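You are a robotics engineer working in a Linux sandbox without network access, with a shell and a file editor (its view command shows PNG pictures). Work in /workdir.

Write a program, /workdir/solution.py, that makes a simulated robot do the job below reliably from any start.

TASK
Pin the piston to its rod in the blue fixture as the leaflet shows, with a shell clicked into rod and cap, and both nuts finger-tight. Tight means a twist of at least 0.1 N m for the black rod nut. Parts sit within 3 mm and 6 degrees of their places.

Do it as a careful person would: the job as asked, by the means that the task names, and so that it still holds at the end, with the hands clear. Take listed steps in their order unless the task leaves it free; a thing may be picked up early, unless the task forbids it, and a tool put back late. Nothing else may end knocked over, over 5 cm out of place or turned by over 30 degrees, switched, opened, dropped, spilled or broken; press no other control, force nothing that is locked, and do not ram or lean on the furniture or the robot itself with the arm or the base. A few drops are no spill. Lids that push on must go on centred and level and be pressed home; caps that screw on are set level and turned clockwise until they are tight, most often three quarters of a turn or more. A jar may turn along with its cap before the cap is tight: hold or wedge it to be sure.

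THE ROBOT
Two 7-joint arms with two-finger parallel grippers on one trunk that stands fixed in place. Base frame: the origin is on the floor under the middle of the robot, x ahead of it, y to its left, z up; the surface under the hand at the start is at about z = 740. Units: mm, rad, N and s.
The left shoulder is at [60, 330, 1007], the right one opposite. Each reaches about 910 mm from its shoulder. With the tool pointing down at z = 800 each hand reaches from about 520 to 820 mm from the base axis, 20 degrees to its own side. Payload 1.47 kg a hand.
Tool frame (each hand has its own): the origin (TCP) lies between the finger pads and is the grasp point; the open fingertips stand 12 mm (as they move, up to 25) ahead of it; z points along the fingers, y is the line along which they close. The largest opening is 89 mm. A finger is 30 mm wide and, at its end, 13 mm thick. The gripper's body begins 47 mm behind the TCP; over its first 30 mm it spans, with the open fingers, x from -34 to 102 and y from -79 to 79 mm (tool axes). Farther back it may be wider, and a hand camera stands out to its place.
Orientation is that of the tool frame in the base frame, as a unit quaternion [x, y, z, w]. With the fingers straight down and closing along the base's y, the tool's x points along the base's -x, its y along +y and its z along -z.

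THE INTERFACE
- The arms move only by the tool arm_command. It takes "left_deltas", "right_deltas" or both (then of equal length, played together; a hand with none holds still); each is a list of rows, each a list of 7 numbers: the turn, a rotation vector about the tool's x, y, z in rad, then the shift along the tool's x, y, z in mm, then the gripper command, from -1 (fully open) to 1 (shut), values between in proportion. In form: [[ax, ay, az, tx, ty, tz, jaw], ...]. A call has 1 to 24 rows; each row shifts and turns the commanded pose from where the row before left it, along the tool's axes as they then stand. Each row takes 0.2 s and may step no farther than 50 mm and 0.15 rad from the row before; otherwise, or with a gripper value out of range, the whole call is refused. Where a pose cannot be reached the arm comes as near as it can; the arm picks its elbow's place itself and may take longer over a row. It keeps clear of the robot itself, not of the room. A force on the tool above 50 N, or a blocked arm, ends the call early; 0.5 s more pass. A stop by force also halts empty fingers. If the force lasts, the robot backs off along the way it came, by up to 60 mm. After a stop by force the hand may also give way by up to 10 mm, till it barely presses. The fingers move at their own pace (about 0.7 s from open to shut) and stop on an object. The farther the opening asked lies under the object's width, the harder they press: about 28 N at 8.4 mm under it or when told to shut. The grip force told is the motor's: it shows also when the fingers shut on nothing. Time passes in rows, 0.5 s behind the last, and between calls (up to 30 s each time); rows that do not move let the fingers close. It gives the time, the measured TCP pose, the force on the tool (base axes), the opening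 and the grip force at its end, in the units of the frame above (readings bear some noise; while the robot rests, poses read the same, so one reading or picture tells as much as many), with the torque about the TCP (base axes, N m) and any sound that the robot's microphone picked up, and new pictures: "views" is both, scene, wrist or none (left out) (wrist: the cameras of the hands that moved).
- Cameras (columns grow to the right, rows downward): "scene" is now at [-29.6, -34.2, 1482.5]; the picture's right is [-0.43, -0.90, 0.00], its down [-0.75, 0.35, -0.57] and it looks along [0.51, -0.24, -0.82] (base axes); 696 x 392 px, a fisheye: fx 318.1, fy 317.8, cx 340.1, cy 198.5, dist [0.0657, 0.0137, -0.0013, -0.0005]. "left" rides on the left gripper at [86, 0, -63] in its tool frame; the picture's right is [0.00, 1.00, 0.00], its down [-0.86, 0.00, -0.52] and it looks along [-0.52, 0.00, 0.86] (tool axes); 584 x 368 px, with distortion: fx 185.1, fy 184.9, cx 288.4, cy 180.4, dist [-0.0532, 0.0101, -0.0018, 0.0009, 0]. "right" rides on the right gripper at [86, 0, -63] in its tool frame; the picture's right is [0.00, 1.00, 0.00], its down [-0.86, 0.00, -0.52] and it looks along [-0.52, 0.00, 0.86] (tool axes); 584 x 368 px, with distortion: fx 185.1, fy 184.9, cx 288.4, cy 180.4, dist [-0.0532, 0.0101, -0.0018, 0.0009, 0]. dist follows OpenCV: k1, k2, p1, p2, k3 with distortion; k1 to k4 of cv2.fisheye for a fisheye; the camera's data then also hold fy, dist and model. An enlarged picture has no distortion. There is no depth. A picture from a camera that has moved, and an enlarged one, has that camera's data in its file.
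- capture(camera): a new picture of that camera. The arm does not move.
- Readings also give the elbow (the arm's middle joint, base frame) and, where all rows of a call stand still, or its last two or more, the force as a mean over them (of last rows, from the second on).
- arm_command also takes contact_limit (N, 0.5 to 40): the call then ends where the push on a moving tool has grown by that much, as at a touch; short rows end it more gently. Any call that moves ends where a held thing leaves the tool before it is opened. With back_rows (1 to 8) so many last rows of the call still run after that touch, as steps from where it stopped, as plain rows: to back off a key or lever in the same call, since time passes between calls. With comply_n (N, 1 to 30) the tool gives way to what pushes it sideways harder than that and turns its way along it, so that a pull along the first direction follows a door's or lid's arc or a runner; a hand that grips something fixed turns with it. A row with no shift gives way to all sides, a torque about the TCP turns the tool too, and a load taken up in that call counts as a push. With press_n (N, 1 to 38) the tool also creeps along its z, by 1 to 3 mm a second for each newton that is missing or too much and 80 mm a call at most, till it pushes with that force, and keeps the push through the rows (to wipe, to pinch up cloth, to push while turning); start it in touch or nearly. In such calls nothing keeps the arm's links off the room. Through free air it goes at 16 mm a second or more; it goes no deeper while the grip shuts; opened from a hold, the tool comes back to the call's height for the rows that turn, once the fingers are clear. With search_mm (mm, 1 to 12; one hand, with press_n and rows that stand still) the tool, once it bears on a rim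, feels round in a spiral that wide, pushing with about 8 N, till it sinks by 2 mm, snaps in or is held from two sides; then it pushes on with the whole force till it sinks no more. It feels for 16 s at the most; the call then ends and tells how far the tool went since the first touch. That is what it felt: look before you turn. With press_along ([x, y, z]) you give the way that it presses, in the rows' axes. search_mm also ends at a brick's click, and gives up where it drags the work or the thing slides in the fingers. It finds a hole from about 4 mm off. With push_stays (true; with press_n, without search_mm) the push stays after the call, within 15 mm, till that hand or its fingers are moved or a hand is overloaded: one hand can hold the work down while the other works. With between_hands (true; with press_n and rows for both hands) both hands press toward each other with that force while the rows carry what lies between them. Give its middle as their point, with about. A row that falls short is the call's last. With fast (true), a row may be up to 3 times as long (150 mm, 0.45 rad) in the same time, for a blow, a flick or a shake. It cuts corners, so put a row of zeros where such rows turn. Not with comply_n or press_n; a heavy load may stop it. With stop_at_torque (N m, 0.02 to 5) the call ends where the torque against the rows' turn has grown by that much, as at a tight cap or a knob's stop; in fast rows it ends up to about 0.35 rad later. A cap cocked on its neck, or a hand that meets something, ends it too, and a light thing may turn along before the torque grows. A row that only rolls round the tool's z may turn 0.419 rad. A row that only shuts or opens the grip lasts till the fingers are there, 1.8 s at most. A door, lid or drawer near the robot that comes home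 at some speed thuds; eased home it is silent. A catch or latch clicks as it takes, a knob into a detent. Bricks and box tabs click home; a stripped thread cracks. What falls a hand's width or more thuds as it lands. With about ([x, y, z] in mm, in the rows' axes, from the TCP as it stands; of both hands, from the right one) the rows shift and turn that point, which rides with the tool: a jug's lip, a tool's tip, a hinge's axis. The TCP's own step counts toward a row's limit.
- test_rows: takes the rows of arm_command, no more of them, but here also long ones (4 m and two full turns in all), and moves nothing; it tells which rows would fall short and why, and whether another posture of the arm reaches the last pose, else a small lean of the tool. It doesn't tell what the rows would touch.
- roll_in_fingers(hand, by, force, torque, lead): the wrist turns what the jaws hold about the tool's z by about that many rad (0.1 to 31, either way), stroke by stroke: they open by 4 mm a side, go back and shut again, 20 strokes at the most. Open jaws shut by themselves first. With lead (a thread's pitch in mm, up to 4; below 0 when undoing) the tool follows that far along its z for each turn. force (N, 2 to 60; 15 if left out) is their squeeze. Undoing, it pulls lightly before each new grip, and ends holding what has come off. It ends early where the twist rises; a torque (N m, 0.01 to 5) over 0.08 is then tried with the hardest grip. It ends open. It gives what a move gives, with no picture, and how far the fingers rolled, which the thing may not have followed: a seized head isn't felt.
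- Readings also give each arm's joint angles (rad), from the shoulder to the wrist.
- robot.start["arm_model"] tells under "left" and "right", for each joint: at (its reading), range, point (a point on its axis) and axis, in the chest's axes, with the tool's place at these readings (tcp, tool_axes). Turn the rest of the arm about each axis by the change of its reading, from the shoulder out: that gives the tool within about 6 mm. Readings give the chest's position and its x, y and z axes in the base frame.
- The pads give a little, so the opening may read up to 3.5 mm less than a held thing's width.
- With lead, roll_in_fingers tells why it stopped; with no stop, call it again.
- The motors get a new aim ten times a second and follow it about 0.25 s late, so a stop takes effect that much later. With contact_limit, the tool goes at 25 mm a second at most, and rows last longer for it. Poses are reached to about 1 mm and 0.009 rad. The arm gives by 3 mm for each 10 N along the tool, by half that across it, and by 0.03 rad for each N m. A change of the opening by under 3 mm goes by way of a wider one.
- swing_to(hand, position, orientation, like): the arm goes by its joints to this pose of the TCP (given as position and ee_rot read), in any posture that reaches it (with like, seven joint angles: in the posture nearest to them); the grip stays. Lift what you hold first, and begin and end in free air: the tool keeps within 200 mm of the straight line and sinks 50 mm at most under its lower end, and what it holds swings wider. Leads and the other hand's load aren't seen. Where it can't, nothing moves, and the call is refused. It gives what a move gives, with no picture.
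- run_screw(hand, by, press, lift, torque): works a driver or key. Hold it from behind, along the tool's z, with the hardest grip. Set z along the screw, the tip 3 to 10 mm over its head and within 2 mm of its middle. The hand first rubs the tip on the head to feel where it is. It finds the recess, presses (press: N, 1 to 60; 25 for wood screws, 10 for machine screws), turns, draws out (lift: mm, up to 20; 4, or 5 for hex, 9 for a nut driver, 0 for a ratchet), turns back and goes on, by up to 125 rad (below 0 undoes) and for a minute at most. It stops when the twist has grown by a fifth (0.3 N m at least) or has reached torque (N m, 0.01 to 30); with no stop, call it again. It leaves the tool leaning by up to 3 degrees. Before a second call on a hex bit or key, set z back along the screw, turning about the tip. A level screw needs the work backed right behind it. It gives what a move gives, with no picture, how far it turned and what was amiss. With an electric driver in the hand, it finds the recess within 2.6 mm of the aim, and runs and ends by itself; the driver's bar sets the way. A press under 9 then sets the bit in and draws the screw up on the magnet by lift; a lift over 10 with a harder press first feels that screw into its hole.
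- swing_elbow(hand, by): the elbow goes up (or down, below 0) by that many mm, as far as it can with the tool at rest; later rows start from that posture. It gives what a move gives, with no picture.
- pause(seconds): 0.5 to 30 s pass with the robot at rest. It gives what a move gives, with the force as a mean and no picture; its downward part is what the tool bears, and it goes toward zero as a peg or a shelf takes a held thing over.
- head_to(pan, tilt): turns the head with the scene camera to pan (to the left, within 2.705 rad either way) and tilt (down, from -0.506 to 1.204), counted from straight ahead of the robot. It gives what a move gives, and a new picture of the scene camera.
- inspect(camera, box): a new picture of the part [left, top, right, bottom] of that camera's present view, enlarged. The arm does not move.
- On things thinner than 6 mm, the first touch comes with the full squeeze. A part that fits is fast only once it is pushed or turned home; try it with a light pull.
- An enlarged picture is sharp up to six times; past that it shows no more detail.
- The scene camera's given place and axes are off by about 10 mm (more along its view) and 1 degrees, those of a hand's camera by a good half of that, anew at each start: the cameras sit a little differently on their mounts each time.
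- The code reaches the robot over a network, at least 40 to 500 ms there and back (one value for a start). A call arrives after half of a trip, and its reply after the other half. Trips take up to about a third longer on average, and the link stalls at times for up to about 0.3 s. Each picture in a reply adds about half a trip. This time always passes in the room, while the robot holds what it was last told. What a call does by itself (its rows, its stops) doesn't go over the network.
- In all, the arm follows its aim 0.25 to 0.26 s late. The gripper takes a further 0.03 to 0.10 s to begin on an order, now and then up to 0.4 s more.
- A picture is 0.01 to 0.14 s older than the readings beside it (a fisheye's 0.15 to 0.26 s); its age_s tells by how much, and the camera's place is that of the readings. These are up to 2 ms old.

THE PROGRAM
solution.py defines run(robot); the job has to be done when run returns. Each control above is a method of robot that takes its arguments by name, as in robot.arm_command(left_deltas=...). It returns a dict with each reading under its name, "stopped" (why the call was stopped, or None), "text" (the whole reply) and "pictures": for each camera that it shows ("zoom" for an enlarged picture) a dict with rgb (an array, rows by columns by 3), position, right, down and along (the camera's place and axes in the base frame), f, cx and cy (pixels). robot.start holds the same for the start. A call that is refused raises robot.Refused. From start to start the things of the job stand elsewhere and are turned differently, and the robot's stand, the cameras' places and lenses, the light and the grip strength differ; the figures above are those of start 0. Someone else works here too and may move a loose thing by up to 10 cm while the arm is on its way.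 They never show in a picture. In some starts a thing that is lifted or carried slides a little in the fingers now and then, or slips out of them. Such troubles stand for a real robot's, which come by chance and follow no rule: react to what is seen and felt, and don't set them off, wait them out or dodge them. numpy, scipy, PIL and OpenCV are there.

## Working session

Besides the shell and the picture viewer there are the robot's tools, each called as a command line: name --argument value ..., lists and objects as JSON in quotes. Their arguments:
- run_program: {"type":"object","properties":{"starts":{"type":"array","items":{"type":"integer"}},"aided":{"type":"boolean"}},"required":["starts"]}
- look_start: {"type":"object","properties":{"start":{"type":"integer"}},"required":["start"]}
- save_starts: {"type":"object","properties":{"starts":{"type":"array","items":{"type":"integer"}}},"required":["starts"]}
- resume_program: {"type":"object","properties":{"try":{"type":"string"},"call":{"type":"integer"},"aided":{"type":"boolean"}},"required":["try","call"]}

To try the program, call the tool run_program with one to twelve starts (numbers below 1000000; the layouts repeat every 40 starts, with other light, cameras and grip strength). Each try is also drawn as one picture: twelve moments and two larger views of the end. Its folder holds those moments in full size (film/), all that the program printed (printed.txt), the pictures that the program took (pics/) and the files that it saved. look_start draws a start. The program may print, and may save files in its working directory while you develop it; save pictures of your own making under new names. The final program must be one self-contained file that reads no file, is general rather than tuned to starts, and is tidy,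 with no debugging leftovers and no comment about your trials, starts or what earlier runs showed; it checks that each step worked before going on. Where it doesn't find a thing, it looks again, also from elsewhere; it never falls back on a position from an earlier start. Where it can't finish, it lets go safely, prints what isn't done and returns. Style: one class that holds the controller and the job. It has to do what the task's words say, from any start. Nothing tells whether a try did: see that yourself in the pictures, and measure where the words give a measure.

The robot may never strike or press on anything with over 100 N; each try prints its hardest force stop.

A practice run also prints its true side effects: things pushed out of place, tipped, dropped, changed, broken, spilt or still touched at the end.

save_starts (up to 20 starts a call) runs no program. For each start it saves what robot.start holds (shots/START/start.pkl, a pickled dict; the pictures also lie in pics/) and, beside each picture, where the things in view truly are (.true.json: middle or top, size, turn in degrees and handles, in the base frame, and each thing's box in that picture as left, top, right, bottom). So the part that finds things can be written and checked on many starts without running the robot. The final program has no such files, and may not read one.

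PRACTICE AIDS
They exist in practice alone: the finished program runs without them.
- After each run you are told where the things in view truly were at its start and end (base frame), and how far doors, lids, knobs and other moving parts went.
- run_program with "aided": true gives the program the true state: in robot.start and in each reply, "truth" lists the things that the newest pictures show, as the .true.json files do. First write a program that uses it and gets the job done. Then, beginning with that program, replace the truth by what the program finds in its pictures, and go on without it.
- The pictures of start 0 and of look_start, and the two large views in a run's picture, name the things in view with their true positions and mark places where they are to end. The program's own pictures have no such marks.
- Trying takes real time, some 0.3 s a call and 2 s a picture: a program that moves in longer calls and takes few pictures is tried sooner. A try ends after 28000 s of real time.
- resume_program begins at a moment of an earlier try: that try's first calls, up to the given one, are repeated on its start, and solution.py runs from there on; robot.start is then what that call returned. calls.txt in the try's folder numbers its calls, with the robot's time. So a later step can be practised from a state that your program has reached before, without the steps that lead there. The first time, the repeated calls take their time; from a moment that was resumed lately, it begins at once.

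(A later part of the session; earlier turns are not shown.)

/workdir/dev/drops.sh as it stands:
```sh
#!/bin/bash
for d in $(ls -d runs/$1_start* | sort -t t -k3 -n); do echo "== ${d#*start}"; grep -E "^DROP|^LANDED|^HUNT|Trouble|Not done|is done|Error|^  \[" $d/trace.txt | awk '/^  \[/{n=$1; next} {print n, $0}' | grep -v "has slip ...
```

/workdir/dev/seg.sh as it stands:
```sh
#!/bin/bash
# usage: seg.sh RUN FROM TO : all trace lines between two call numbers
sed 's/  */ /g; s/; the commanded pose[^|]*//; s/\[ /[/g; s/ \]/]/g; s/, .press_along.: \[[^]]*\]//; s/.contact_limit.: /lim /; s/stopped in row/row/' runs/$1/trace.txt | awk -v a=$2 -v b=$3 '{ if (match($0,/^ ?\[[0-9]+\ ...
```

run_program --starts '[3,6,14,17,22,27,1,5,12,24,30,36]' --aided true

```text
start 3: the program ran to its end; ended at 1468 s after 591 calls; force stops 0; side effects: none; picture: runs/034_start3/film.png
truly, at the start (base frame, mm): piston middle [457.0, -323.0, 765.0], turned 52.0 degrees; connecting rod middle [572.0, -133.0, 750.0], turned -118.0 degrees; piston pin middle [460.0, -422.0, 767.0], turned -90.0 degrees; rod cap middle [441.0, -211.0, 754.0], turned -98.0 degrees; bearing shell middle [380.0, -156.0, 750.0], turned -108.0 degrees; bearing shell middle [381.0, -273.0, 750.0], turned -95.0 degrees; black rod nut middle [330.0, -258.0, 745.0], turned -8.0 degrees; black rod nut middle [371.0, -393.0, 745.0], turned 122.0 degrees; air line plug middle [350.0, -22.0, 746.0], turned 90.0 degrees; air line plug middle [390.0, -22.0, 746.0], turned 90.0 degrees; air line plug middle [430.0, -22.0, 746.0], turned 90.0 degrees; air line plug middle [470.0, -22.0, 746.0], turned 90.0 degrees; air line plug middle [510.0, -22.0, 746.0], turned 90.0 degrees
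truly, at the end (base frame, mm): piston middle [600.0, -322.0, 769.0], turned 89.0 degrees; connecting rod middle [600.0, -323.0, 847.0], turned -91.0 degrees; piston pin middle [601.0, -322.0, 771.0], turned 89.0 degrees; rod cap middle [601.0, -322.0, 908.0], turned 89.0 degrees; bearing shell middle [600.0, -323.0, 883.0], turned -90.0 degrees; bearing shell middle [601.0, -322.0, 904.0], turned 89.0 degrees; black rod nut middle [599.0, -355.0, 926.0], turned 148.0 degrees; black rod nut middle [600.0, -291.0, 926.0], turned 121.0 degrees; valve bridge middle [465.0, 480.0, 748.0], turned -86.0 degrees; valve bridge middle [465.0, 530.0, 748.0], turned -94.0 degrees; piston and rod leaflet middle [828.0, -312.0, 953.0], turned -90.0 degrees; black valve spring middle [435.0, 612.0, 761.0], turned 60.0 degrees; air line plug middle [470.0, -22.0, 746.0], turned 90.0 degrees; rocker shaft middle [615.0, 460.0, 753.0], turned -90.0 degrees; air line plug middle [430.0, -22.0, 746.0], turned 90.0 degrees; air line plug middle [510.0, -22.0, 746.0], turned 90.0 degrees

start 6: the program ran to its end; ended at 1493 s after 758 calls; force stops 0; side effects: none; picture: runs/034_start6/film.png
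truly, at the start (base frame, mm): piston middle [554.0, -239.0, 765.0], turned 45.0 degrees; connecting rod middle [677.0, -97.0, 750.0], turned -72.0 degrees; piston pin middle [510.0, -371.0, 767.0], turned -90.0 degrees; rod cap middle [496.0, -64.0, 754.0], turned -117.0 degrees; bearing shell middle [497.0, -146.0, 750.0], turned -115.0 degrees; bearing shell middle [415.0, -302.0, 750.0], turned -58.0 degrees; black rod nut middle [440.0, -361.0, 745.0], turned 125.0 degrees; black rod nut middle [427.0, -434.0, 745.0], turned 50.0 degrees; air line plug middle [400.0, 28.0, 746.0], turned 90.0 degrees; air line plug middle [440.0, 28.0, 746.0], turned 90.0 degrees; air line plug middle [480.0, 28.0, 746.0], turned 90.0 degrees; air line plug middle [520.0, 28.0, 746.0], turned 90.0 degrees; air line plug middle [560.0, 28.0, 746.0], turned 90.0 degrees
truly, at the end (base frame, mm): piston middle [650.0, -271.0, 769.0], turned 90.0 degrees; connecting rod middle [650.0, -272.0, 847.0], turned -91.0 degrees; piston pin middle [651.0, -272.0, 772.0], turned 89.0 degrees; rod cap middle [650.0, -273.0, 908.0], turned -91.0 degrees; bearing shell middle [650.0, -273.0, 904.0], turned -91.0 degrees; bearing shell middle [650.0, -272.0, 883.0], turned -90.0 degrees; black rod nut middle [650.0, -304.0, 926.0], turned 128.0 degrees; black rod nut middle [651.0, -240.0, 926.0], turned 81.0 degrees; piston and rod leaflet middle [885.0, -260.0, 953.0], turned -89.0 degrees; valve bridge middle [515.0, 530.0, 748.0], turned -86.0 degrees; valve bridge middle [515.0, 580.0, 748.0], turned -94.0 degrees; air line plug middle [520.0, 28.0, 746.0], turned 90.0 degrees; air line plug middle [480.0, 28.0, 746.0], turned 90.0 degrees; air line plug middle [560.0, 28.0, 746.0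], turned 90.0 degrees; air line plug middle [440.0, 28.0, 746.0], turned 90.0 degrees

start 14: the program ran to its end; ended at 909 s after 509 calls; force stops 0; side effects: none; picture: runs/034_start14/film.png
truly, at the start (base frame, mm): piston middle [597.0, -605.0, 765.0], turned 80.0 degrees; connecting rod middle [551.0, -266.0, 750.0], turned -67.0 degrees; piston pin middle [460.0, -522.0, 767.0], turned -90.0 degrees; rod cap middle [436.0, -414.0, 754.0], turned 86.0 degrees; bearing shell middle [389.0, -252.0, 750.0], turned -80.0 degrees; bearing shell middle [487.0, -415.0, 750.0], turned -58.0 degrees; black rod nut middle [409.0, -171.0, 745.0], turned -166.0 degrees; black rod nut middle [524.0, -365.0, 745.0], turned 20.0 degrees; air line plug middle [390.0, -122.0, 746.0], turned 90.0 degrees; air line plug middle [350.0, -122.0, 746.0], turned 90.0 degrees; air line plug middle [430.0, -122.0, 746.0], turned 90.0 degrees; air line plug middle [470.0, -122.0, 746.0], turned 90.0 degrees; air line plug middle [510.0, -122.0, 746.0], turned 90.0 degrees
truly, at the end (base frame, mm): piston middle [600.0, -421.0, 769.0], turned 90.0 degrees; connecting rod middle [600.0, -421.0, 847.0], turned -90.0 degrees; piston pin middle [478.0, -426.0, 751.0], turned -84.0 degrees; rod cap middle [436.0, -414.0, 754.0], turned 86.0 degrees; bearing shell middle [389.0, -252.0, 750.0], turned -80.0 degrees; bearing shell middle [465.0, -426.0, 750.0], turned -94.0 degrees; black rod nut middle [409.0, -171.0, 745.0], turned -166.0 degrees; black rod nut middle [524.0, -365.0, 745.0], turned 20.0 degrees; valve bridge middle [465.0, 380.0, 748.0], turned -86.0 degrees; valve bridge middle [465.0, 430.0, 748.0], turned -94.0 degrees; black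 valve spring middle [435.0, 512.0, 761.0], turned 60.0 degrees; black valve spring middle [435.0, 569.0, 761.0], turned 10.0 degrees; piston and rod leaflet middle [827.0, -404.0, 953.0], turned -88.0 degrees; black valve spring middle [435.0, 626.0, 761.0], turned -40.0 degrees; rocker shaft middle [615.0, 360.0, 753.0], turned -90.0 degrees; air line plug middle [470.0, -122.0, 746.0], turned 90.0 degrees
gave up seat_pin2

start 17: the program ran to its end; ended at 1455 s after 697 calls; force stops 0; side effects: none; picture: runs/034_start17/film.png
truly, at the start (base frame, mm): piston middle [512.0, -259.0, 765.0], turned -168.0 degrees; connecting rod middle [594.0, -97.0, 750.0], turned -88.0 degrees; piston pin middle [510.0, -371.0, 767.0], turned -90.0 degrees; rod cap middle [412.0, -269.0, 754.0], turned -109.0 degrees; bearing shell middle [424.0, -107.0, 750.0], turned -70.0 degrees; bearing shell middle [432.0, -169.0, 750.0], turned -81.0 degrees; black rod nut middle [699.0, -384.0, 745.0], turned 110.0 degrees; black rod nut middle [547.0, -417.0, 745.0], turned 151.0 degrees; air line plug middle [400.0, 28.0, 746.0], turned 90.0 degrees; air line plug middle [440.0, 28.0, 746.0], turned 90.0 degrees; air line plug middle [480.0, 28.0, 746.0], turned 90.0 degrees; air line plug middle [520.0, 28.0, 746.0], turned 90.0 degrees; air line plug middle [560.0, 28.0, 746.0], turned 90.0 degrees
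truly, at the end (base frame, mm): piston middle [650.0, -272.0, 769.0], turned -90.0 degrees; connecting rod middle [650.0, -272.0, 847.0], turned -91.0 degrees; piston pin middle [651.0, -272.0, 771.0], turned 89.0 degrees; rod cap middle [650.0, -272.0, 908.0], turned -91.0 degrees; bearing shell middle [650.0, -272.0, 904.0], turned -91.0 degrees; bearing shell middle [650.0, -272.0, 883.0], turned -91.0 degrees; black rod nut middle [650.0, -304.0, 926.0], turned -50.0 degrees; black rod nut middle [651.0, -240.0, 926.0], turned 68.0 degrees; piston and rod leaflet middle [880.0, -270.0, 953.0], turned -90.0 degrees; valve bridge middle [515.0, 530.0, 748.0], turned -86.0 degrees; valve bridge middle [515.0, 580.0, 748.0], turned -94.0 degrees; air line plug middle [520.0, 28.0, 746.0], turned 90.0 degrees; air line plug middle [480.0, 28.0, 746.0], turned 90.0 degrees; air line plug middle [560.0, 28.0, 746.0], turned 90.0 degrees; air line plug middle [440.0, 28.0, 746.0], turned 90.0 degrees

start 22: the program ran to its end; ended at 1864 s after 931 calls; force stops 0; side effects: none; picture: runs/034_start22/film.png
truly, at the start (base frame, mm): piston middle [438.0, -270.0, 765.0], turned 36.0 degrees; connecting rod middle [504.0, -114.0, 750.0], turned -100.0 degrees; piston pin middle [460.0, -372.0, 767.0], turned -90.0 degrees; rod cap middle [577.0, 2.0, 754.0], turned 35.0 degrees; bearing shell middle [325.0, -164.0, 750.0], turned -90.0 degrees; bearing shell middle [376.0, -157.0, 750.0], turned -80.0 degrees; black rod nut middle [613.0, -197.0, 745.0], turned 112.0 degrees; black rod nut middle [363.0, -393.0, 745.0], turned 144.0 degrees; air line plug middle [390.0, 28.0, 746.0], turned 90.0 degrees; air line plug middle [430.0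, 28.0, 746.0], turned 90.0 degrees; air line plug middle [350.0, 28.0, 746.0], turned 90.0 degrees; air line plug middle [470.0, 28.0, 746.0], turned 90.0 degrees; air line plug middle [510.0, 28.0, 746.0], turned 90.0 degrees
truly, at the end (base frame, mm): piston middle [600.0, -272.0, 769.0], turned 90.0 degrees; connecting rod middle [600.0, -271.0, 847.0], turned -91.0 degrees; piston pin middle [601.0, -272.0, 771.0], turned 90.0 degrees; rod cap middle [600.0, -271.0, 908.0], turned 89.0 degrees; bearing shell middle [600.0, -271.0, 904.0], turned 89.0 degrees; bearing shell middle [600.0, -271.0, 883.0], turned -90.0 degrees; black rod nut middle [600.0, -303.0, 926.0], turned 67.0 degrees; black rod nut middle [601.0, -239.0, 926.0], turned -113.0 degrees; valve bridge middle [465.0, 530.0, 748.0], turned -86.0 degrees; piston and rod leaflet middle [828.0, -257.0, 953.0], turned -92.0 degrees; valve bridge middle [465.0, 580.0, 748.0], turned -94.0 degrees; air line plug middle [470.0, 28.0, 746.0], turned 90.0 degrees; air line plug middle [430.0, 28.0, 746.0], turned 90.0 degrees; air line plug middle [510.0, 28.0, 746.0], turned 90.0 degrees; air line plug middle [390.0, 28.0, 746.0], turned 90.0 degrees; black valve spring middle [435.0, 662.0, 761.0], turned 60.0 degrees

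start 27: the program ran to its end; ended at 1814 s after 1098 calls; force stops 0; side effects: none; picture: runs/034_start27/film.png
truly, at the start (base frame, mm): piston middle [521.0, -247.0, 765.0], turned -96.0 degrees; connecting rod middle [581.0, -80.0, 750.0], turned -109.0 degrees; piston pin middle [510.0, -371.0, 767.0], turned -90.0 degrees; rod cap middle [715.0, -413.0, 754.0], turned -24.0 degrees; bearing shell middle [421.0, -65.0, 750.0], turned -95.0 degrees; bearing shell middle [381.0, -135.0, 750.0], turned -101.0 degrees; black rod nut middle [441.0, -381.0, 745.0], turned -74.0 degrees; black rod nut middle [543.0, -448.0, 745.0], turned 17.0 degrees; air line plug middle [400.0, 28.0, 746.0], turned 90.0 degrees; air line plug middle [440.0, 28.0, 746.0], turned 90.0 degrees; air line plug middle [480.0, 28.0, 746.0], turned 90.0 degrees; air line plug middle [520.0, 28.0, 746.0], turned 90.0 degrees; air line plug middle [560.0, 28.0, 746.0], turned 90.0 degrees
truly, at the end (base frame, mm): piston middle [650.0, -271.0, 769.0], turned -90.0 degrees; connecting rod middle [650.0, -272.0, 847.0], turned -91.0 degrees; piston pin middle [651.0, -271.0, 771.0], turned 90.0 degrees; rod cap middle [650.0, -272.0, 908.0], turned 89.0 degrees; bearing shell middle [650.0, -272.0, 883.0], turned -91.0 degrees; bearing shell middle [650.0, -272.0, 904.0], turned 90.0 degrees; black rod nut middle [651.0, -240.0, 926.0], turned -110.0 degrees; black rod nut middle [430.0, -171.0, 747.0], turned 57.0 degrees; valve bridge middle [515.0, 530.0, 748.0], turned -86.0 degrees; valve bridge middle [515.0, 580.0, 748.0], turned -94.0 degrees
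KeyError('lost for good')

start 1: the program ran to its end; ended at 1424 s after 831 calls; force stops 0; side effects: none; picture: runs/034_start1/film.png
truly, at the start (base frame, mm): piston middle [396.0, -254.0, 765.0], turned 171.0 degrees; connecting rod middle [484.0, -70.0, 750.0], turned -76.0 degrees; piston pin middle [410.0, -371.0, 767.0], turned -90.0 degrees; rod cap middle [617.0, -192.0, 754.0], turned 164.0 degrees; bearing shell middle [346.0, -76.0, 750.0], turned -122.0 degrees; bearing shell middle [333.0, -150.0, 750.0], turned -102.0 degrees; black rod nut middle [486.0, -186.0, 745.0], turned 41.0 degrees; black rod nut middle [333.0, -430.0, 745.0], turned -74.0 degrees; air line plug middle [380.0, 28.0, 746.0], turned 90.0 degrees; air line plug middle [420.0, 28.0, 746.0], turned 90.0 degrees; air line plug middle [340.0, 28.0, 746.0], turned 90.0 degrees; air line plug middle [460.0, 28.0, 746.0], turned 90.0 degrees; air line plug middle [300.0, 28.0, 746.0], turned 90.0 degrees
truly, at the end (base frame, mm): piston middle [550.0, -272.0, 769.0], turned -90.0 degrees; connecting rod middle [550.0, -271.0, 847.0], turned -91.0 degrees; piston pin middle [551.0, -272.0, 771.0], turned 89.0 degrees; rod cap middle [550.0, -272.0, 908.0], turned 88.0 degrees; bearing shell middle [550.0, -272.0, 904.0], turned 88.0 degrees; bearing shell middle [550.0, -271.0, 883.0], turned -91.0 degrees; black rod nut middle [550.0, -303.0, 926.0], turned -113.0 degrees; black rod nut middle [551.0, -239.0, 926.0], turned 8.0 degrees; valve bridge middle [415.0, 530.0, 748.0], turned -86.0 degrees; piston and rod leaflet middle [777.0, -256.0, 953.0], turned -90.0 degrees; valve bridge middle [415.0, 580.0, 748.0], turned -94.0 degrees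; rocker shaft middle [565.0, 510.0, 753.0], turned -90.0 degrees; air line plug middle [420.0, 28.0, 746.0], turned 90.0 degrees; air line plug middle [380.0, 28.0, 746.0], turned 90.0 degrees; air line plug middle [460.0, 28.0, 746.0], turned 90.0 degrees; air line plug middle [340.0, 28.0, 746.0], turned 90.0 degrees

start 5: the program ran to its end; ended at 1173 s after 634 calls; force stops 0; side effects: none; picture: runs/034_start5/film.png
truly, at the start (base frame, mm): piston middle [413.0, -285.0, 765.0], turned -169.0 degrees; connecting rod middle [543.0, -102.0, 750.0], turned -97.0 degrees; piston pin middle [410.0, -372.0, 767.0], turned -90.0 degrees; rod cap middle [397.0, -157.0, 754.0], turned -115.0 degrees; bearing shell middle [293.0, -82.0, 750.0], turned -95.0 degrees; bearing shell middle [335.0, -217.0, 750.0], turned -73.0 degrees; black rod nut middle [564.0, -393.0, 745.0], turned 30.0 degrees; black rod nut middle [413.0, -41.0, 745.0], turned -41.0 degrees; air line plug middle [380.0, 28.0, 746.0], turned 90.0 degrees; air line plug middle [420.0, 28.0, 746.0], turned 90.0 degrees; air line plug middle [340.0, 28.0, 746.0], turned 90.0 degrees; air line plug middle [460.0, 28.0, 746.0], turned 90.0 degrees; air line plug middle [300.0, 28.0, 746.0], turned 90.0 degrees
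truly, at the end (base frame, mm): piston middle [550.0, -271.0, 769.0], turned -90.0 degrees; connecting rod middle [550.0, -270.0, 847.0], turned -91.0 degrees; piston pin middle [551.0, -271.0, 772.0], turned 90.0 degrees; rod cap middle [550.0, -270.0, 908.0], turned 89.0 degrees; bearing shell middle [550.0, -270.0, 904.0], turned 89.0 degrees; bearing shell middle [550.0, -270.0, 883.0], turned 90.0 degrees; black rod nut middle [550.0, -302.0, 926.0], turned 76.0 degrees; black rod nut middle [551.0, -238.0, 926.0], turned -110.0 degrees; valve bridge middle [415.0, 530.0, 748.0], turned -86.0 degrees; piston and rod leaflet middle [783.0, -244.0, 953.0], turned -89.0 degrees; valve bridge middle [415.0, 580.0, 748.0], turned -94.0 degrees; rocker shaft middle [565.0, 510.0, 753.0], turned -90.0 degrees; air line plug middle [420.0, 28.0, 746.0], turned 90.0 degrees; air line plug middle [380.0, 28.0, 746.0], turned 90.0 degrees; air line plug middle [460.0, 28.0, 746.0], turned 90.0 degrees; black valve spring middle [385.0, 662.0, 761.0], turned 60.0 degrees

start 12: the program ran to its end; ended at 1434 s after 858 calls; force stops 0; side effects: none; picture: runs/034_start12/film.png
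truly, at the start (base frame, mm): piston middle [427.0, -462.0, 765.0], turned 67.0 degrees; connecting rod middle [565.0, -141.0, 750.0], turned -90.0 degrees; piston pin middle [410.0, -372.0, 767.0], turned -90.0 degrees; rod cap middle [389.0, -50.0, 754.0], turned 170.0 degrees; bearing shell middle [296.0, -44.0, 750.0], turned -96.0 degrees; bearing shell middle [377.0, -283.0, 750.0], turned -127.0 degrees; black rod nut middle [406.0, -209.0, 745.0], turned -49.0 degrees; black rod nut middle [360.0, -141.0, 745.0], turned 9.0 degrees; air line plug middle [460.0, 28.0, 746.0], turned 90.0 degrees; air line plug middle [420.0, 28.0, 746.0], turned 90.0 degrees; air line plug middle [380.0, 28.0, 746.0], turned 90.0 degrees; air line plug middle [340.0, 28.0, 746.0], turned 90.0 degrees; air line plug middle [300.0, 28.0, 746.0], turned 90.0 degrees; air line chart middle [777.0, 197.0, 953.0], turned -90.0 degrees; piston and rod leaflet middle [779.0, -245.0, 953.0], turned -90.0 degrees
truly, at the end (base frame, mm): piston middle [550.0, -272.0, 769.0], turned 89.0 degrees; connecting rod middle [550.0, -272.0, 847.0], turned -91.0 degrees; piston pin middle [551.0, -272.0, 771.0], turned 89.0 degrees; rod cap middle [550.0, -272.0, 908.0], turned 89.0 degrees; bearing shell middle [550.0, -272.0, 904.0], turned 89.0 degrees; bearing shell middle [550.0, -272.0, 883.0], turned -92.0 degrees; black rod nut middle [550.0, -240.0, 926.0], turned -49.0 degrees; black rod nut middle [549.0, -304.0, 926.0], turned -53.0 degrees; valve bridge middle [415.0, 530.0, 748.0], turned -86.0 degrees; piston and rod leaflet middle [779.0, -245.0, 953.0], turned -90.0 degrees; valve bridge middle [415.0, 580.0, 748.0], turned -94.0 degrees; rocker shaft middle [565.0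, 510.0, 753.0], turned -90.0 degrees; air line plug middle [420.0, 28.0, 746.0], turned 90.0 degrees; air line plug middle [380.0, 28.0, 746.0], turned 90.0 degrees; air line plug middle [460.0, 28.0, 746.0], turned 90.0 degrees; black valve spring middle [385.0, 662.0, 761.0], turned 60.0 degrees

start 24: the program ran to its end; ended at 1693 s after 956 calls; force stops 0; side effects: none; picture: runs/034_start24/film.png
truly, at the start (base frame, mm): piston middle [325.0, -389.0, 765.0], turned 175.0 degrees; connecting rod middle [496.0, -76.0, 750.0], turned -94.0 degrees; piston pin middle [410.0, -371.0, 767.0], turned -90.0 degrees; rod cap middle [370.0, -201.0, 754.0], turned -125.0 degrees; bearing shell middle [317.0, -51.0, 750.0], turned -106.0 degrees; bearing shell middle [422.0, -319.0, 750.0], turned -61.0 degrees; black rod nut middle [451.0, -212.0, 745.0], turned -110.0 degrees; black rod nut middle [625.0, -136.0, 745.0], turned -72.0 degrees; air line plug middle [380.0, 28.0, 746.0], turned 90.0 degrees; air line plug middle [420.0, 28.0, 746.0], turned 90.0 degrees; air line plug middle [340.0, 28.0, 746.0], turned 90.0 degrees; air line plug middle [460.0, 28.0, 746.0], turned 90.0 degrees; air line plug middle [300.0, 28.0, 746.0], turned 90.0 degrees
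truly, at the end (base frame, mm): piston middle [550.0, -272.0, 769.0], turned 90.0 degrees; connecting rod middle [550.0, -272.0, 847.0], turned 89.0 degrees; piston pin middle [551.0, -272.0, 771.0], turned 90.0 degrees; rod cap middle [551.0, -272.0, 908.0], turned -91.0 degrees; bearing shell middle [551.0, -272.0, 904.0], turned -91.0 degrees; bearing shell middle [550.0, -272.0, 883.0], turned -91.0 degrees; black rod nut middle [551.0, -240.0, 926.0], turned -173.0 degrees; black rod nut middle [550.0, -304.0, 926.0], turned 65.0 degrees; valve bridge middle [415.0, 530.0, 748.0], turned -86.0 degrees; piston and rod leaflet middle [775.0, -246.0, 953.0], turned -88.0 degrees; valve bridge middle [415.0, 580.0, 748.0], turned -94.0 degrees; rocker shaft middle [565.0, 510.0, 753.0], turned -90.0 degrees; air line plug middle [420.0, 28.0, 746.0], turned 90.0 degrees; air line plug middle [460.0, 28.0, 746.0], turned 90.0 degrees; air line plug middle [380.0, 28.0, 746.0], turned 90.0 degrees; black valve spring middle [385.0, 662.0, 761.0], turned 60.0 degrees

start 30: the program ran to its end; ended at 290 s after 150 calls; force stops 0; side effects: none; picture: runs/034_start30/film.png
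truly, at the start (base frame, mm): piston middle [368.0, -567.0, 765.0], turned -17.0 degrees; connecting rod middle [488.0, -251.0, 750.0], turned -63.0 degrees; piston pin middle [460.0, -522.0, 767.0], turned -90.0 degrees; rod cap middle [419.0, -408.0, 754.0], turned 64.0 degrees; bearing shell middle [330.0, -256.0, 750.0], turned -98.0 degrees; bearing shell middle [360.0, -439.0, 750.0], turned -120.0 degrees; black rod nut middle [349.0, -181.0, 745.0], turned 65.0 degrees; black rod nut middle [685.0, -338.0, 745.0], turned 77.0 degrees; air line plug middle [350.0, -122.0, 746.0], turned 90.0 degrees; air line plug middle [390.0, -122.0, 746.0], turned 90.0 degrees; air line plug middle [430.0, -122.0, 746.0], turned 90.0 degrees; air line plug middle [470.0, -122.0, 746.0], turned 90.0 degrees
truly, at the end (base frame, mm): piston middle [368.0, -567.0, 765.0], turned -17.0 degrees; connecting rod middle [488.0, -251.0, 750.0], turned -63.0 degrees; piston pin middle [460.0, -522.0, 767.0], turned -90.0 degrees; rod cap middle [419.0, -408.0, 754.0], turned 64.0 degrees; bearing shell middle [330.0, -256.0, 750.0], turned -98.0 degrees; bearing shell middle [360.0, -439.0, 750.0], turned -120.0 degrees; black rod nut middle [349.0, -181.0, 745.0], turned 65.0 degrees; black rod nut middle [567.0, -357.0, 747.0], turned 93.0 degrees; valve bridge middle [465.0, 380.0, 748.0], turned -86.0 degrees; valve bridge middle [465.0, 430.0, 748.0], turned -94.0 degrees; black valve spring middle [435.0, 512.0, 761.0], turned 60.0 degrees; black valve spring middle [435.0, 569.0, 761.0], turned 10.0 degrees; piston and rod leaflet middle [825.0, -402.0, 953.0], turned -90.0 degrees; black valve spring middle [435.0, 626.0, 761.0], turned -40.0 degrees; rocker shaft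 middle [615.0, 360.0, 753.0], turned -90.0 degrees; air line plug middle [470.0, -122.0, 746.0], turned 90.0 degrees
gave up make_room0

start 36: the program ran to its end; ended at 1466 s after 890 calls; force stops 0; side effects: none; picture: runs/034_start36/film.png
truly, at the start (base frame, mm): piston middle [514.0, -272.0, 765.0], turned 37.0 degrees; connecting rod middle [692.0, -105.0, 750.0], turned -112.0 degrees; piston pin middle [560.0, -372.0, 767.0], turned -90.0 degrees; rod cap middle [524.0, -51.0, 754.0], turned 79.0 degrees; bearing shell middle [495.0, -174.0, 750.0], turned -81.0 degrees; bearing shell middle [547.0, -135.0, 750.0], turned -104.0 degrees; black rod nut middle [615.0, -320.0, 745.0], turned 151.0 degrees; air line plug middle [450.0, 28.0, 746.0], turned 90.0 degrees; air line plug middle [490.0, 28.0, 746.0], turned 90.0 degrees
truly, at the end (base frame, mm): piston middle [700.0, -272.0, 769.0], turned 90.0 degrees; connecting rod middle [700.0, -272.0, 847.0], turned -91.0 degrees; piston pin middle [701.0, -272.0, 771.0], turned -91.0 degrees; rod cap middle [700.0, -272.0, 908.0], turned -91.0 degrees; bearing shell middle [700.0, -272.0, 883.0], turned 89.0 degrees; bearing shell middle [700.0, -272.0, 904.0], turned 89.0 degrees; black rod nut middle [699.0, -304.0, 926.0], turned 68.0 degrees; black rod nut middle [700.0, -240.0, 926.0], turned 171.0 degrees; piston and rod leaflet middle [928.0, -246.0, 953.0], turned -92.0 degrees; valve bridge middle [565.0, 530.0, 748.0], turned -86.0 degrees; air line plug middle [570.0, 28.0, 746.0], turned 90.0 degrees; air line plug middle [610.0, 28.0, 746.0], turned 90.0 degrees; air line plug middle [530.0, 28.0, 746.0], turned 90.0 degrees; air line plug middle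 [490.0, 28.0, 746.0], turned 90.0 degrees; valve bridge middle [565.0, 580.0, 748.0], turned -94.0 degrees
```

```bash
cd /workdir; bash dev/drops.sh 034 | awk '/^== /{p=($2==14||$2==27||$2==30)} p || /^==|x[0-9]|close|swing|ended|clear way|NOT/' | cut -c1-180; grep -l "leant" runs/034_*/trace.txt
```

```text
== 1
== 3
== 5
== 6
== 12
== 14
[83] DROP shell [-127 -8 81 0 -0 -155]
[93] LANDED shell [([-211, 169, 11], -80, 0), ([-129, -9, 11], -66, 0)]
[258] DROP pin [-88 -3 65 -0 -0 -0]
[298] HUNT shell (array([ 5., -16., 14.]), array([-30., -12., 176.])) 31s
[298] LANDED pin [([-123, -5, 12], -84, 87)]
[298] shell cannot be gripped as it must be.
[328] HUNT shell (array([ 6., -18., 23.]), array([-7., 28., 6.])) 28s
[328] shell cannot be gripped as it must be.
[358] HUNT shell (array([ 6., -17., 19.]), array([ -3., 2., 174.])) 30s
[358] shell cannot be gripped as it must be.
[388] HUNT shell (array([ 6., -16., 13.]), array([ -2., -27., -8.])) 34s
[388] shell cannot be gripped as it must be.
[418] HUNT shell (array([ 5., -16., 15.]), array([ 19., -2., 175.])) 32s
[418] shell cannot be gripped as it must be.
[448] HUNT shell (array([ 2., -15., 23.]), array([ 11., 28., -175.])) 35s
[448] shell cannot be gripped as it must be.
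[478] HUNT shell (array([ 2., -14., 29.]), array([16., -1., 3.])) 31s
[478] shell cannot be gripped as it must be.
[508] HUNT shell (array([ 5., -15., 16.]), array([ 20., -8., 178.])) 32s
[508] shell cannot be gripped as it must be.
[509] NOT DONE
== 17
== 22
== 24
== 27
[175] DROP rod [-60 -7 172 32 17 -14]
[193] LANDED rod [([-36, 20, 51], -91, 63)]
[196] rod is not where it was set.
[233] HUNT rod (array([-36., 21., 49.]), array([ -76., 43., -140.])) 37s
[251] DROP rod [ -0 1 101 -77 43 -139]
[297] HUNT rod (array([-39., 25., 50.]), array([28., 56., 13.])) 32s
[297] LANDED rod [([-39, 25, 51], -92, 63)]
[316] arm does not reach its aim.
[324] DROP rod [ -48 24 184 -99 40 -141]
[335] LANDED rod [([-126, 35, 11], -112, 90)]
[390] rod does not go down between the bosses.
[850] DROP nut [-209 93 54 11 3 48]
[889] HUNT nut None 34s
[889] LANDED nut [([-209, -109, 6], -74, 0), ([-220, 101, 8], 57, 96)]
[948] HUNT nut (array([-219., 100., 11.]), array([ 21., 5., 131.])) 31s
[1026] HUNT nut (array([-15., -37., 4.]), array([ 19., -47., 165.])) 28s
[1026] nut cannot be gripped as it must be.
[1062] HUNT nut None 25s
[1062] nut is not to be seen.
[1098] HUNT nut None 29s
[1098] if self.lost >= 3: raise KeyError('lost for good')
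[1098] KeyError: 'lost for good'
[1098] KeyError('lost for good')
== 30
x8 [100] nut cannot be gripped as it must be.
[150] NOT DONE
== 36
```

```bash
cd /workdir; W=220 bash dev/seg.sh 034_start30 30 108 | grep -v "glide err"
```

```text
 [30] t42 swing n0 at [-27.22 -0.14 253.58] F[0.3 0.7 -0.1] M[0.02 0.02 -0.01] gap 88.9 dq 0.08 q [0.09 -0.13 -0.25 2.26 -0.16 0.56 0.21] 
 [31] t44 swing n0 at [-33.82 -10.44 262.58] F[0.7 0.2 -0.1] M[-0.04 0.02 0.] gap 88.9 dq 0.02 q [0.42 -0.19 -0.63 2.28 -0.02 0.55 -0.22] 
 [32] t45 swing n0 at [-39.62 -20.64 255.98] F[-0.2 0.2 1.] M[0.01 0.01 -0.01] gap 88.9 dq 0.04 q [0.66 -0.25 -0.92 2.3 0.16 0.55 -0.69] 
 [33] t46 swing n0 at [-44.92 -25.34 226.98] F[-0.4 -0.4 -1.] M[0.01 -0.05 0.02] gap 88.9 dq 0.01 q [0.96 -0.33 -1.27 2.33 0.29 0.52 -1.1] 
 [35] t49 arm_c n8 at [-99.13 39.82 139.04] F[0.4 0. 0.] M[-0.02 -0.02 -0.01] gap 88.9 
 [36] t50 arm_c n1 at [-99.23 39.52 138.94] F[0.3 -0.3 0.1] M[0.02 0.01 0.] gap 88.9 
share 0.9466192170818505 281 [-0.04 0.08 -0.13 -0.02 -0.05 0.1]
 [38] t52 arm_c n1 at [-99.21 39.69 138.91] F[-0.4 1.2 0.6] M[-0.01 -0.01 0.] gap 29.4 
share 0.97678916827853 517 [0.11 0.14 -0.25 -0.02 -0.05 0.15]
 [40] t53 arm_c n1 at [-99.19 39.86 138.89] F[0.8 -0.5 0.1] M[-0.01 -0.01 0.01] gap 88.7 
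correction [2.44 3.95 15.31 0.17 0.22 0.38] bench [599.56 -421.32 739.32 -0. -0. -0.13]
== snapshot make_room0 call 40
 [41] t56 arm_c n8 at [-133.34 32.44 347.6] F[0.4 0.1 -0.8] M[0.01 0. 0.02] gap 88.7 
 [42] t57 arm_c n1 at [-133.24 32.44 347.4] F[0.3 0.7 -0.1] M[-0.03 -0.01 0.03] gap 88.7 
 [48] t89 arm_c n6 at [-59.22 -112.48 351.11] F[0.2 0.1 0.5] M[-0.02 0.03 -0.01] gap 88.7 
 [49] t90 arm_c n1 at [-59.02 -112.28 351.21] F[-0.2 -0.2 -0.4] M[0.01 -0.03 0.] gap 88.7 
 [55] t96 arm_c n9 at [-62.38 145.79 349.5] F[0.3 -0.3 -0.9] M[0.06 -0.01 -0.02] gap 88.7 
 [56] t96 arm_c n1 at [-62.18 145.39 349.4] F[-0.7 -0.6 -0.2] M[0.03 0. -0.01] gap 88.7 
 [62] t101 swing n0 at [-120.5 62.03 352.36] F[0.3 -0.1 -0.5] M[-0.01 0.04 0.05] gap 88.7 dq 0.03 q [0.54 -0.47 -0.5 2.14 -0.24 1.17 0.14] 
 [63] t102 swing n0 at [-190.96 1.47 348.06] F[-0.1 0.4 0.5] M[0.03 0.03 0.02] gap 88.7 dq 0.01 q [0.28 -0.69 -0.41 2.31 -0.25 1.21 -0.02] 
 [64] t104 arm_c n1 at [-190.96 0.77 348.16] F[0. -0.6 -0.6] M[0.02 0. 0.01] gap 88.7 
>> survey piston[-233. -147. 25.] rod[-112. 170. 10.] cap[-181. 13. 14.] pin[-140. -100. 28.] shell[-270. 164. 11.] shell[-240. -18. 11.] nut[-251. 241. 5.] nut[84. 83. 5.]
>> plan nut cost 7.9 t51a-29U -> t51a-106U 3.7s
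 [70] t114 arm_c n1 at [-191.06 0.8 348.16] F[-0.2 0.1 0.5] M[0.03 -0.01 -0.02] gap 23.7 
 [71] t116 swing n0 at [-121.53 31.36 275.76] F[-0.2 1.1 -0.6] M[0. -0.01 0.03] gap 23.7 dq 0.03 q [0.46 -0.43 -0.55 2.33 -0.25 0.96 0.2] 
 [72] t117 swing n0 at [-74.5 62.67 205.86] F[0.2 0.1 -0.1] M[-0.03 -0.01 -0.02] gap 23.7 dq 0.09 q [0.62 -0.18 -0.65 2.34 -0.25 0.71 0.43] 
 [73] t118 swing n0 at [-41.56 88.65 151.46] F[-0.5 -0.9 0.6] M[-0.01 -0.02 -0.02] gap 23.7 dq 0.19 q [0.74 0.03 -0.71 2.36 -0.33 0.46 0.72] 
 [74] t119 swing n0 at [-14.62 114.91 125.66] F[0. 0.2 0.2] M[-0.03 -0.02 -0.03] gap 23.7 dq 0.02 q [1.13 0.27 -1.05 2.38 -0.35 0.21 0.98] 
 [75] t121 arm_c n3 at [28.48 115.71 71.46] F[-0.4 0.6 -0.2] M[-0.03 0.02 0.] gap 23.7 
>> see nut share 1.00 n406 change [-0.19 0.73 0.02 0.01 0. -0.23] at [84.21 83.83 0.08 0.01 0.01 -13.19] [([-251.1, 239.8, 5.7], 65.0, 0), ([85.3, 83.5, 5.7], 77.0, 0)]
 [77] t122 arm_c n2 at [45. 105.75 56.06] F[0. 0.5 0.] M[-0.06 -0.01 -0.04] gap 23.7 
 [78] t123 arm_c n1 at [45.11 104.65 53.76] F[0.1 -0.3 -0.1] M[0.01 -0.04 0.] gap 23.7 
 [79] t124 arm_c n1 at [48.21 102.75 50.26] F[-0.5 -0.1 -0.3] M[-0.03 -0.01 0.] gap 23.7 
 [80] t126 arm_c n7 {lim 5} at [68.63 93.4 31.66] F[-0.3 -0.4 0.3] M[0.01 0.01 -0.02] gap 23.7 
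 [81] t127 arm_c n4 {lim 5} at [70.63 91.71 29.76] F[-1.1 -0.1 -0.1] M[0. -0.01 -0.02] gap 23.7 
 [82] t128 arm_c n1 at [71.03 91.71 30.46] F[-0.1 -0.3 1.8] M[0. -0.04 0.01] gap 13.4 
 [83] t130 arm_c n3 at [71.14 89.01 70.56] F[-0.6 -0.2 0.2] M[-0.01 -0.01 0.01] gap 13.4 
>> hand nut share 1.00 n298 change [0.35 -0.06 0.12 0.02 0.27 0.03] at [84.92 81.36 40.43 0. -0.18 -13.41] [([-251.1, 239.8, 5.7], 65.0, 0), ([85.3, 80.5, 46.7], 73.0, 3)]
 [85] t132 arm_c n3 at [25.18 114.8 115.36] F[-0.2 0.1 0.4] M[0.01 0.03 -0.01] gap 13.4 
 [86] t133 swing n0 at [9.88 114.16 108.66] F[-1. -0.1 -0.2] M[0. 0. -0.01] gap 13.4 dq 0.09 q [1.38 0.77 -1.22 2.34 -0.12 0.08 1.31] 
 [87] t134 swing n0 at [-14.62 115.51 108.36] F[0. 0.3 0.4] M[0. 0.02 0.01] gap 13.4 dq 0.02 q [1.42 0.7 -1.23 2.29 -0.17 0.35 1.52] 
 [88] t135 swing n0 at [-30.31 112.67 101.16] F[-0.8 -0.1 -0.3] M[-0.02 0. 0.01] gap 13.4 dq 0.02 q [1.37 0.72 -1.17 2.19 -0.16 0.6 1.67] 
 [89] t137 swing n0 at [-51.92 115.42 99.56] F[-0.1 -0.1 -0.3] M[-0.01 -0.02 0.] gap 0.2 dq 0.01 q [1.33 0.73 -1.1 2.09 -0.16 0.85 1.84] stopped : the held thing left the tool
Trouble: the nut has slipped.
== snapshot trouble89 call 89
 [90] t138 arm_c n1 at [-51.92 115.42 99.66] F[-0.2 -0.3 0.] M[-0.02 0.01 -0.01] gap 0.2 
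 [91] t139 swing n0 at [-72.2 106.78 113.46] F[-0.1 -0.6 -0.8] M[0.01 -0.02 0.] gap 0.2 dq 0.01 q [1.12 0.42 -0.95 2.11 -0.19 0.92 1.41] 
 [92] t141 swing n0 at [-81.58 96.65 167.26] F[-0.6 0.3 0.1] M[0. -0.01 0.] gap 0.2 dq 0.04 q [0.94 0.11 -0.84 2.13 -0.2 1. 0.95] 
 [93] t142 swing n0 at [-95.72 70.92 250.96] F[-0.2 -0.3 0.5] M[0.01 0.02 0.01] gap 0.2 dq 0.04 q [0.74 -0.21 -0.7 2.16 -0.25 1.08 0.52] 
 [94] t143 swing n0 at [-132.02 30.43 347.76] F[-0.3 0. 0.7] M[0.02 -0.04 -0.01] gap 0.2 dq 0.04 q [0.45 -0.5 -0.49 2.18 -0.24 1.15 0.05] 
 [95] t145 arm_c n1 at [-131.62 30.33 347.86] F[0.5 -1.1 0.2] M[-0.03 -0.03 -0.01] gap 88.5 
>> survey piston[-233. -147. 25.] rod[-112. 170. 10.] cap[-181. 13. 14.] pin[-140. -100. 28.] shell[-270. 164. 11.] shell[-240. -18. 11.] nut[-251. 240. 5.] nut[-33. 61. 5.](TURNED)
>> plan nut None 3.1s
Trouble: the nut cannot be gripped as it must be.
== snapshot trouble100 call 100
 [101] t170 arm_c n3 at [-129.72 30.04 348.86] F[0.3 -1. 0.7] M[-0.01 -0.01 0.] gap 88.5 
 [102] t171 arm_c n1 at [-129.82 30.14 348.76] F[0.7 1. -0.5] M[0.01 0. 0.] gap 88.5 
>> survey piston[-233. -147. 25.] rod[-113. 170. 10.] cap[-181. 13. 14.] pin[-141. -100. 28.] shell[-270. 164. 11.] shell[-241. -18. 11.] nut[-251. 241. 5.] nut[-33. 61. 5.](TURNED)
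>> plan nut None 2.5s
Trouble: the nut cannot be gripped as it must be.
== snapshot trouble107 call 107
 [108] t187 arm_c n3 at [-130.82 30.23 349.96] F[0.1 -0.2 0.6] M[0.01 -0.01 -0.01] gap 88.5 
```

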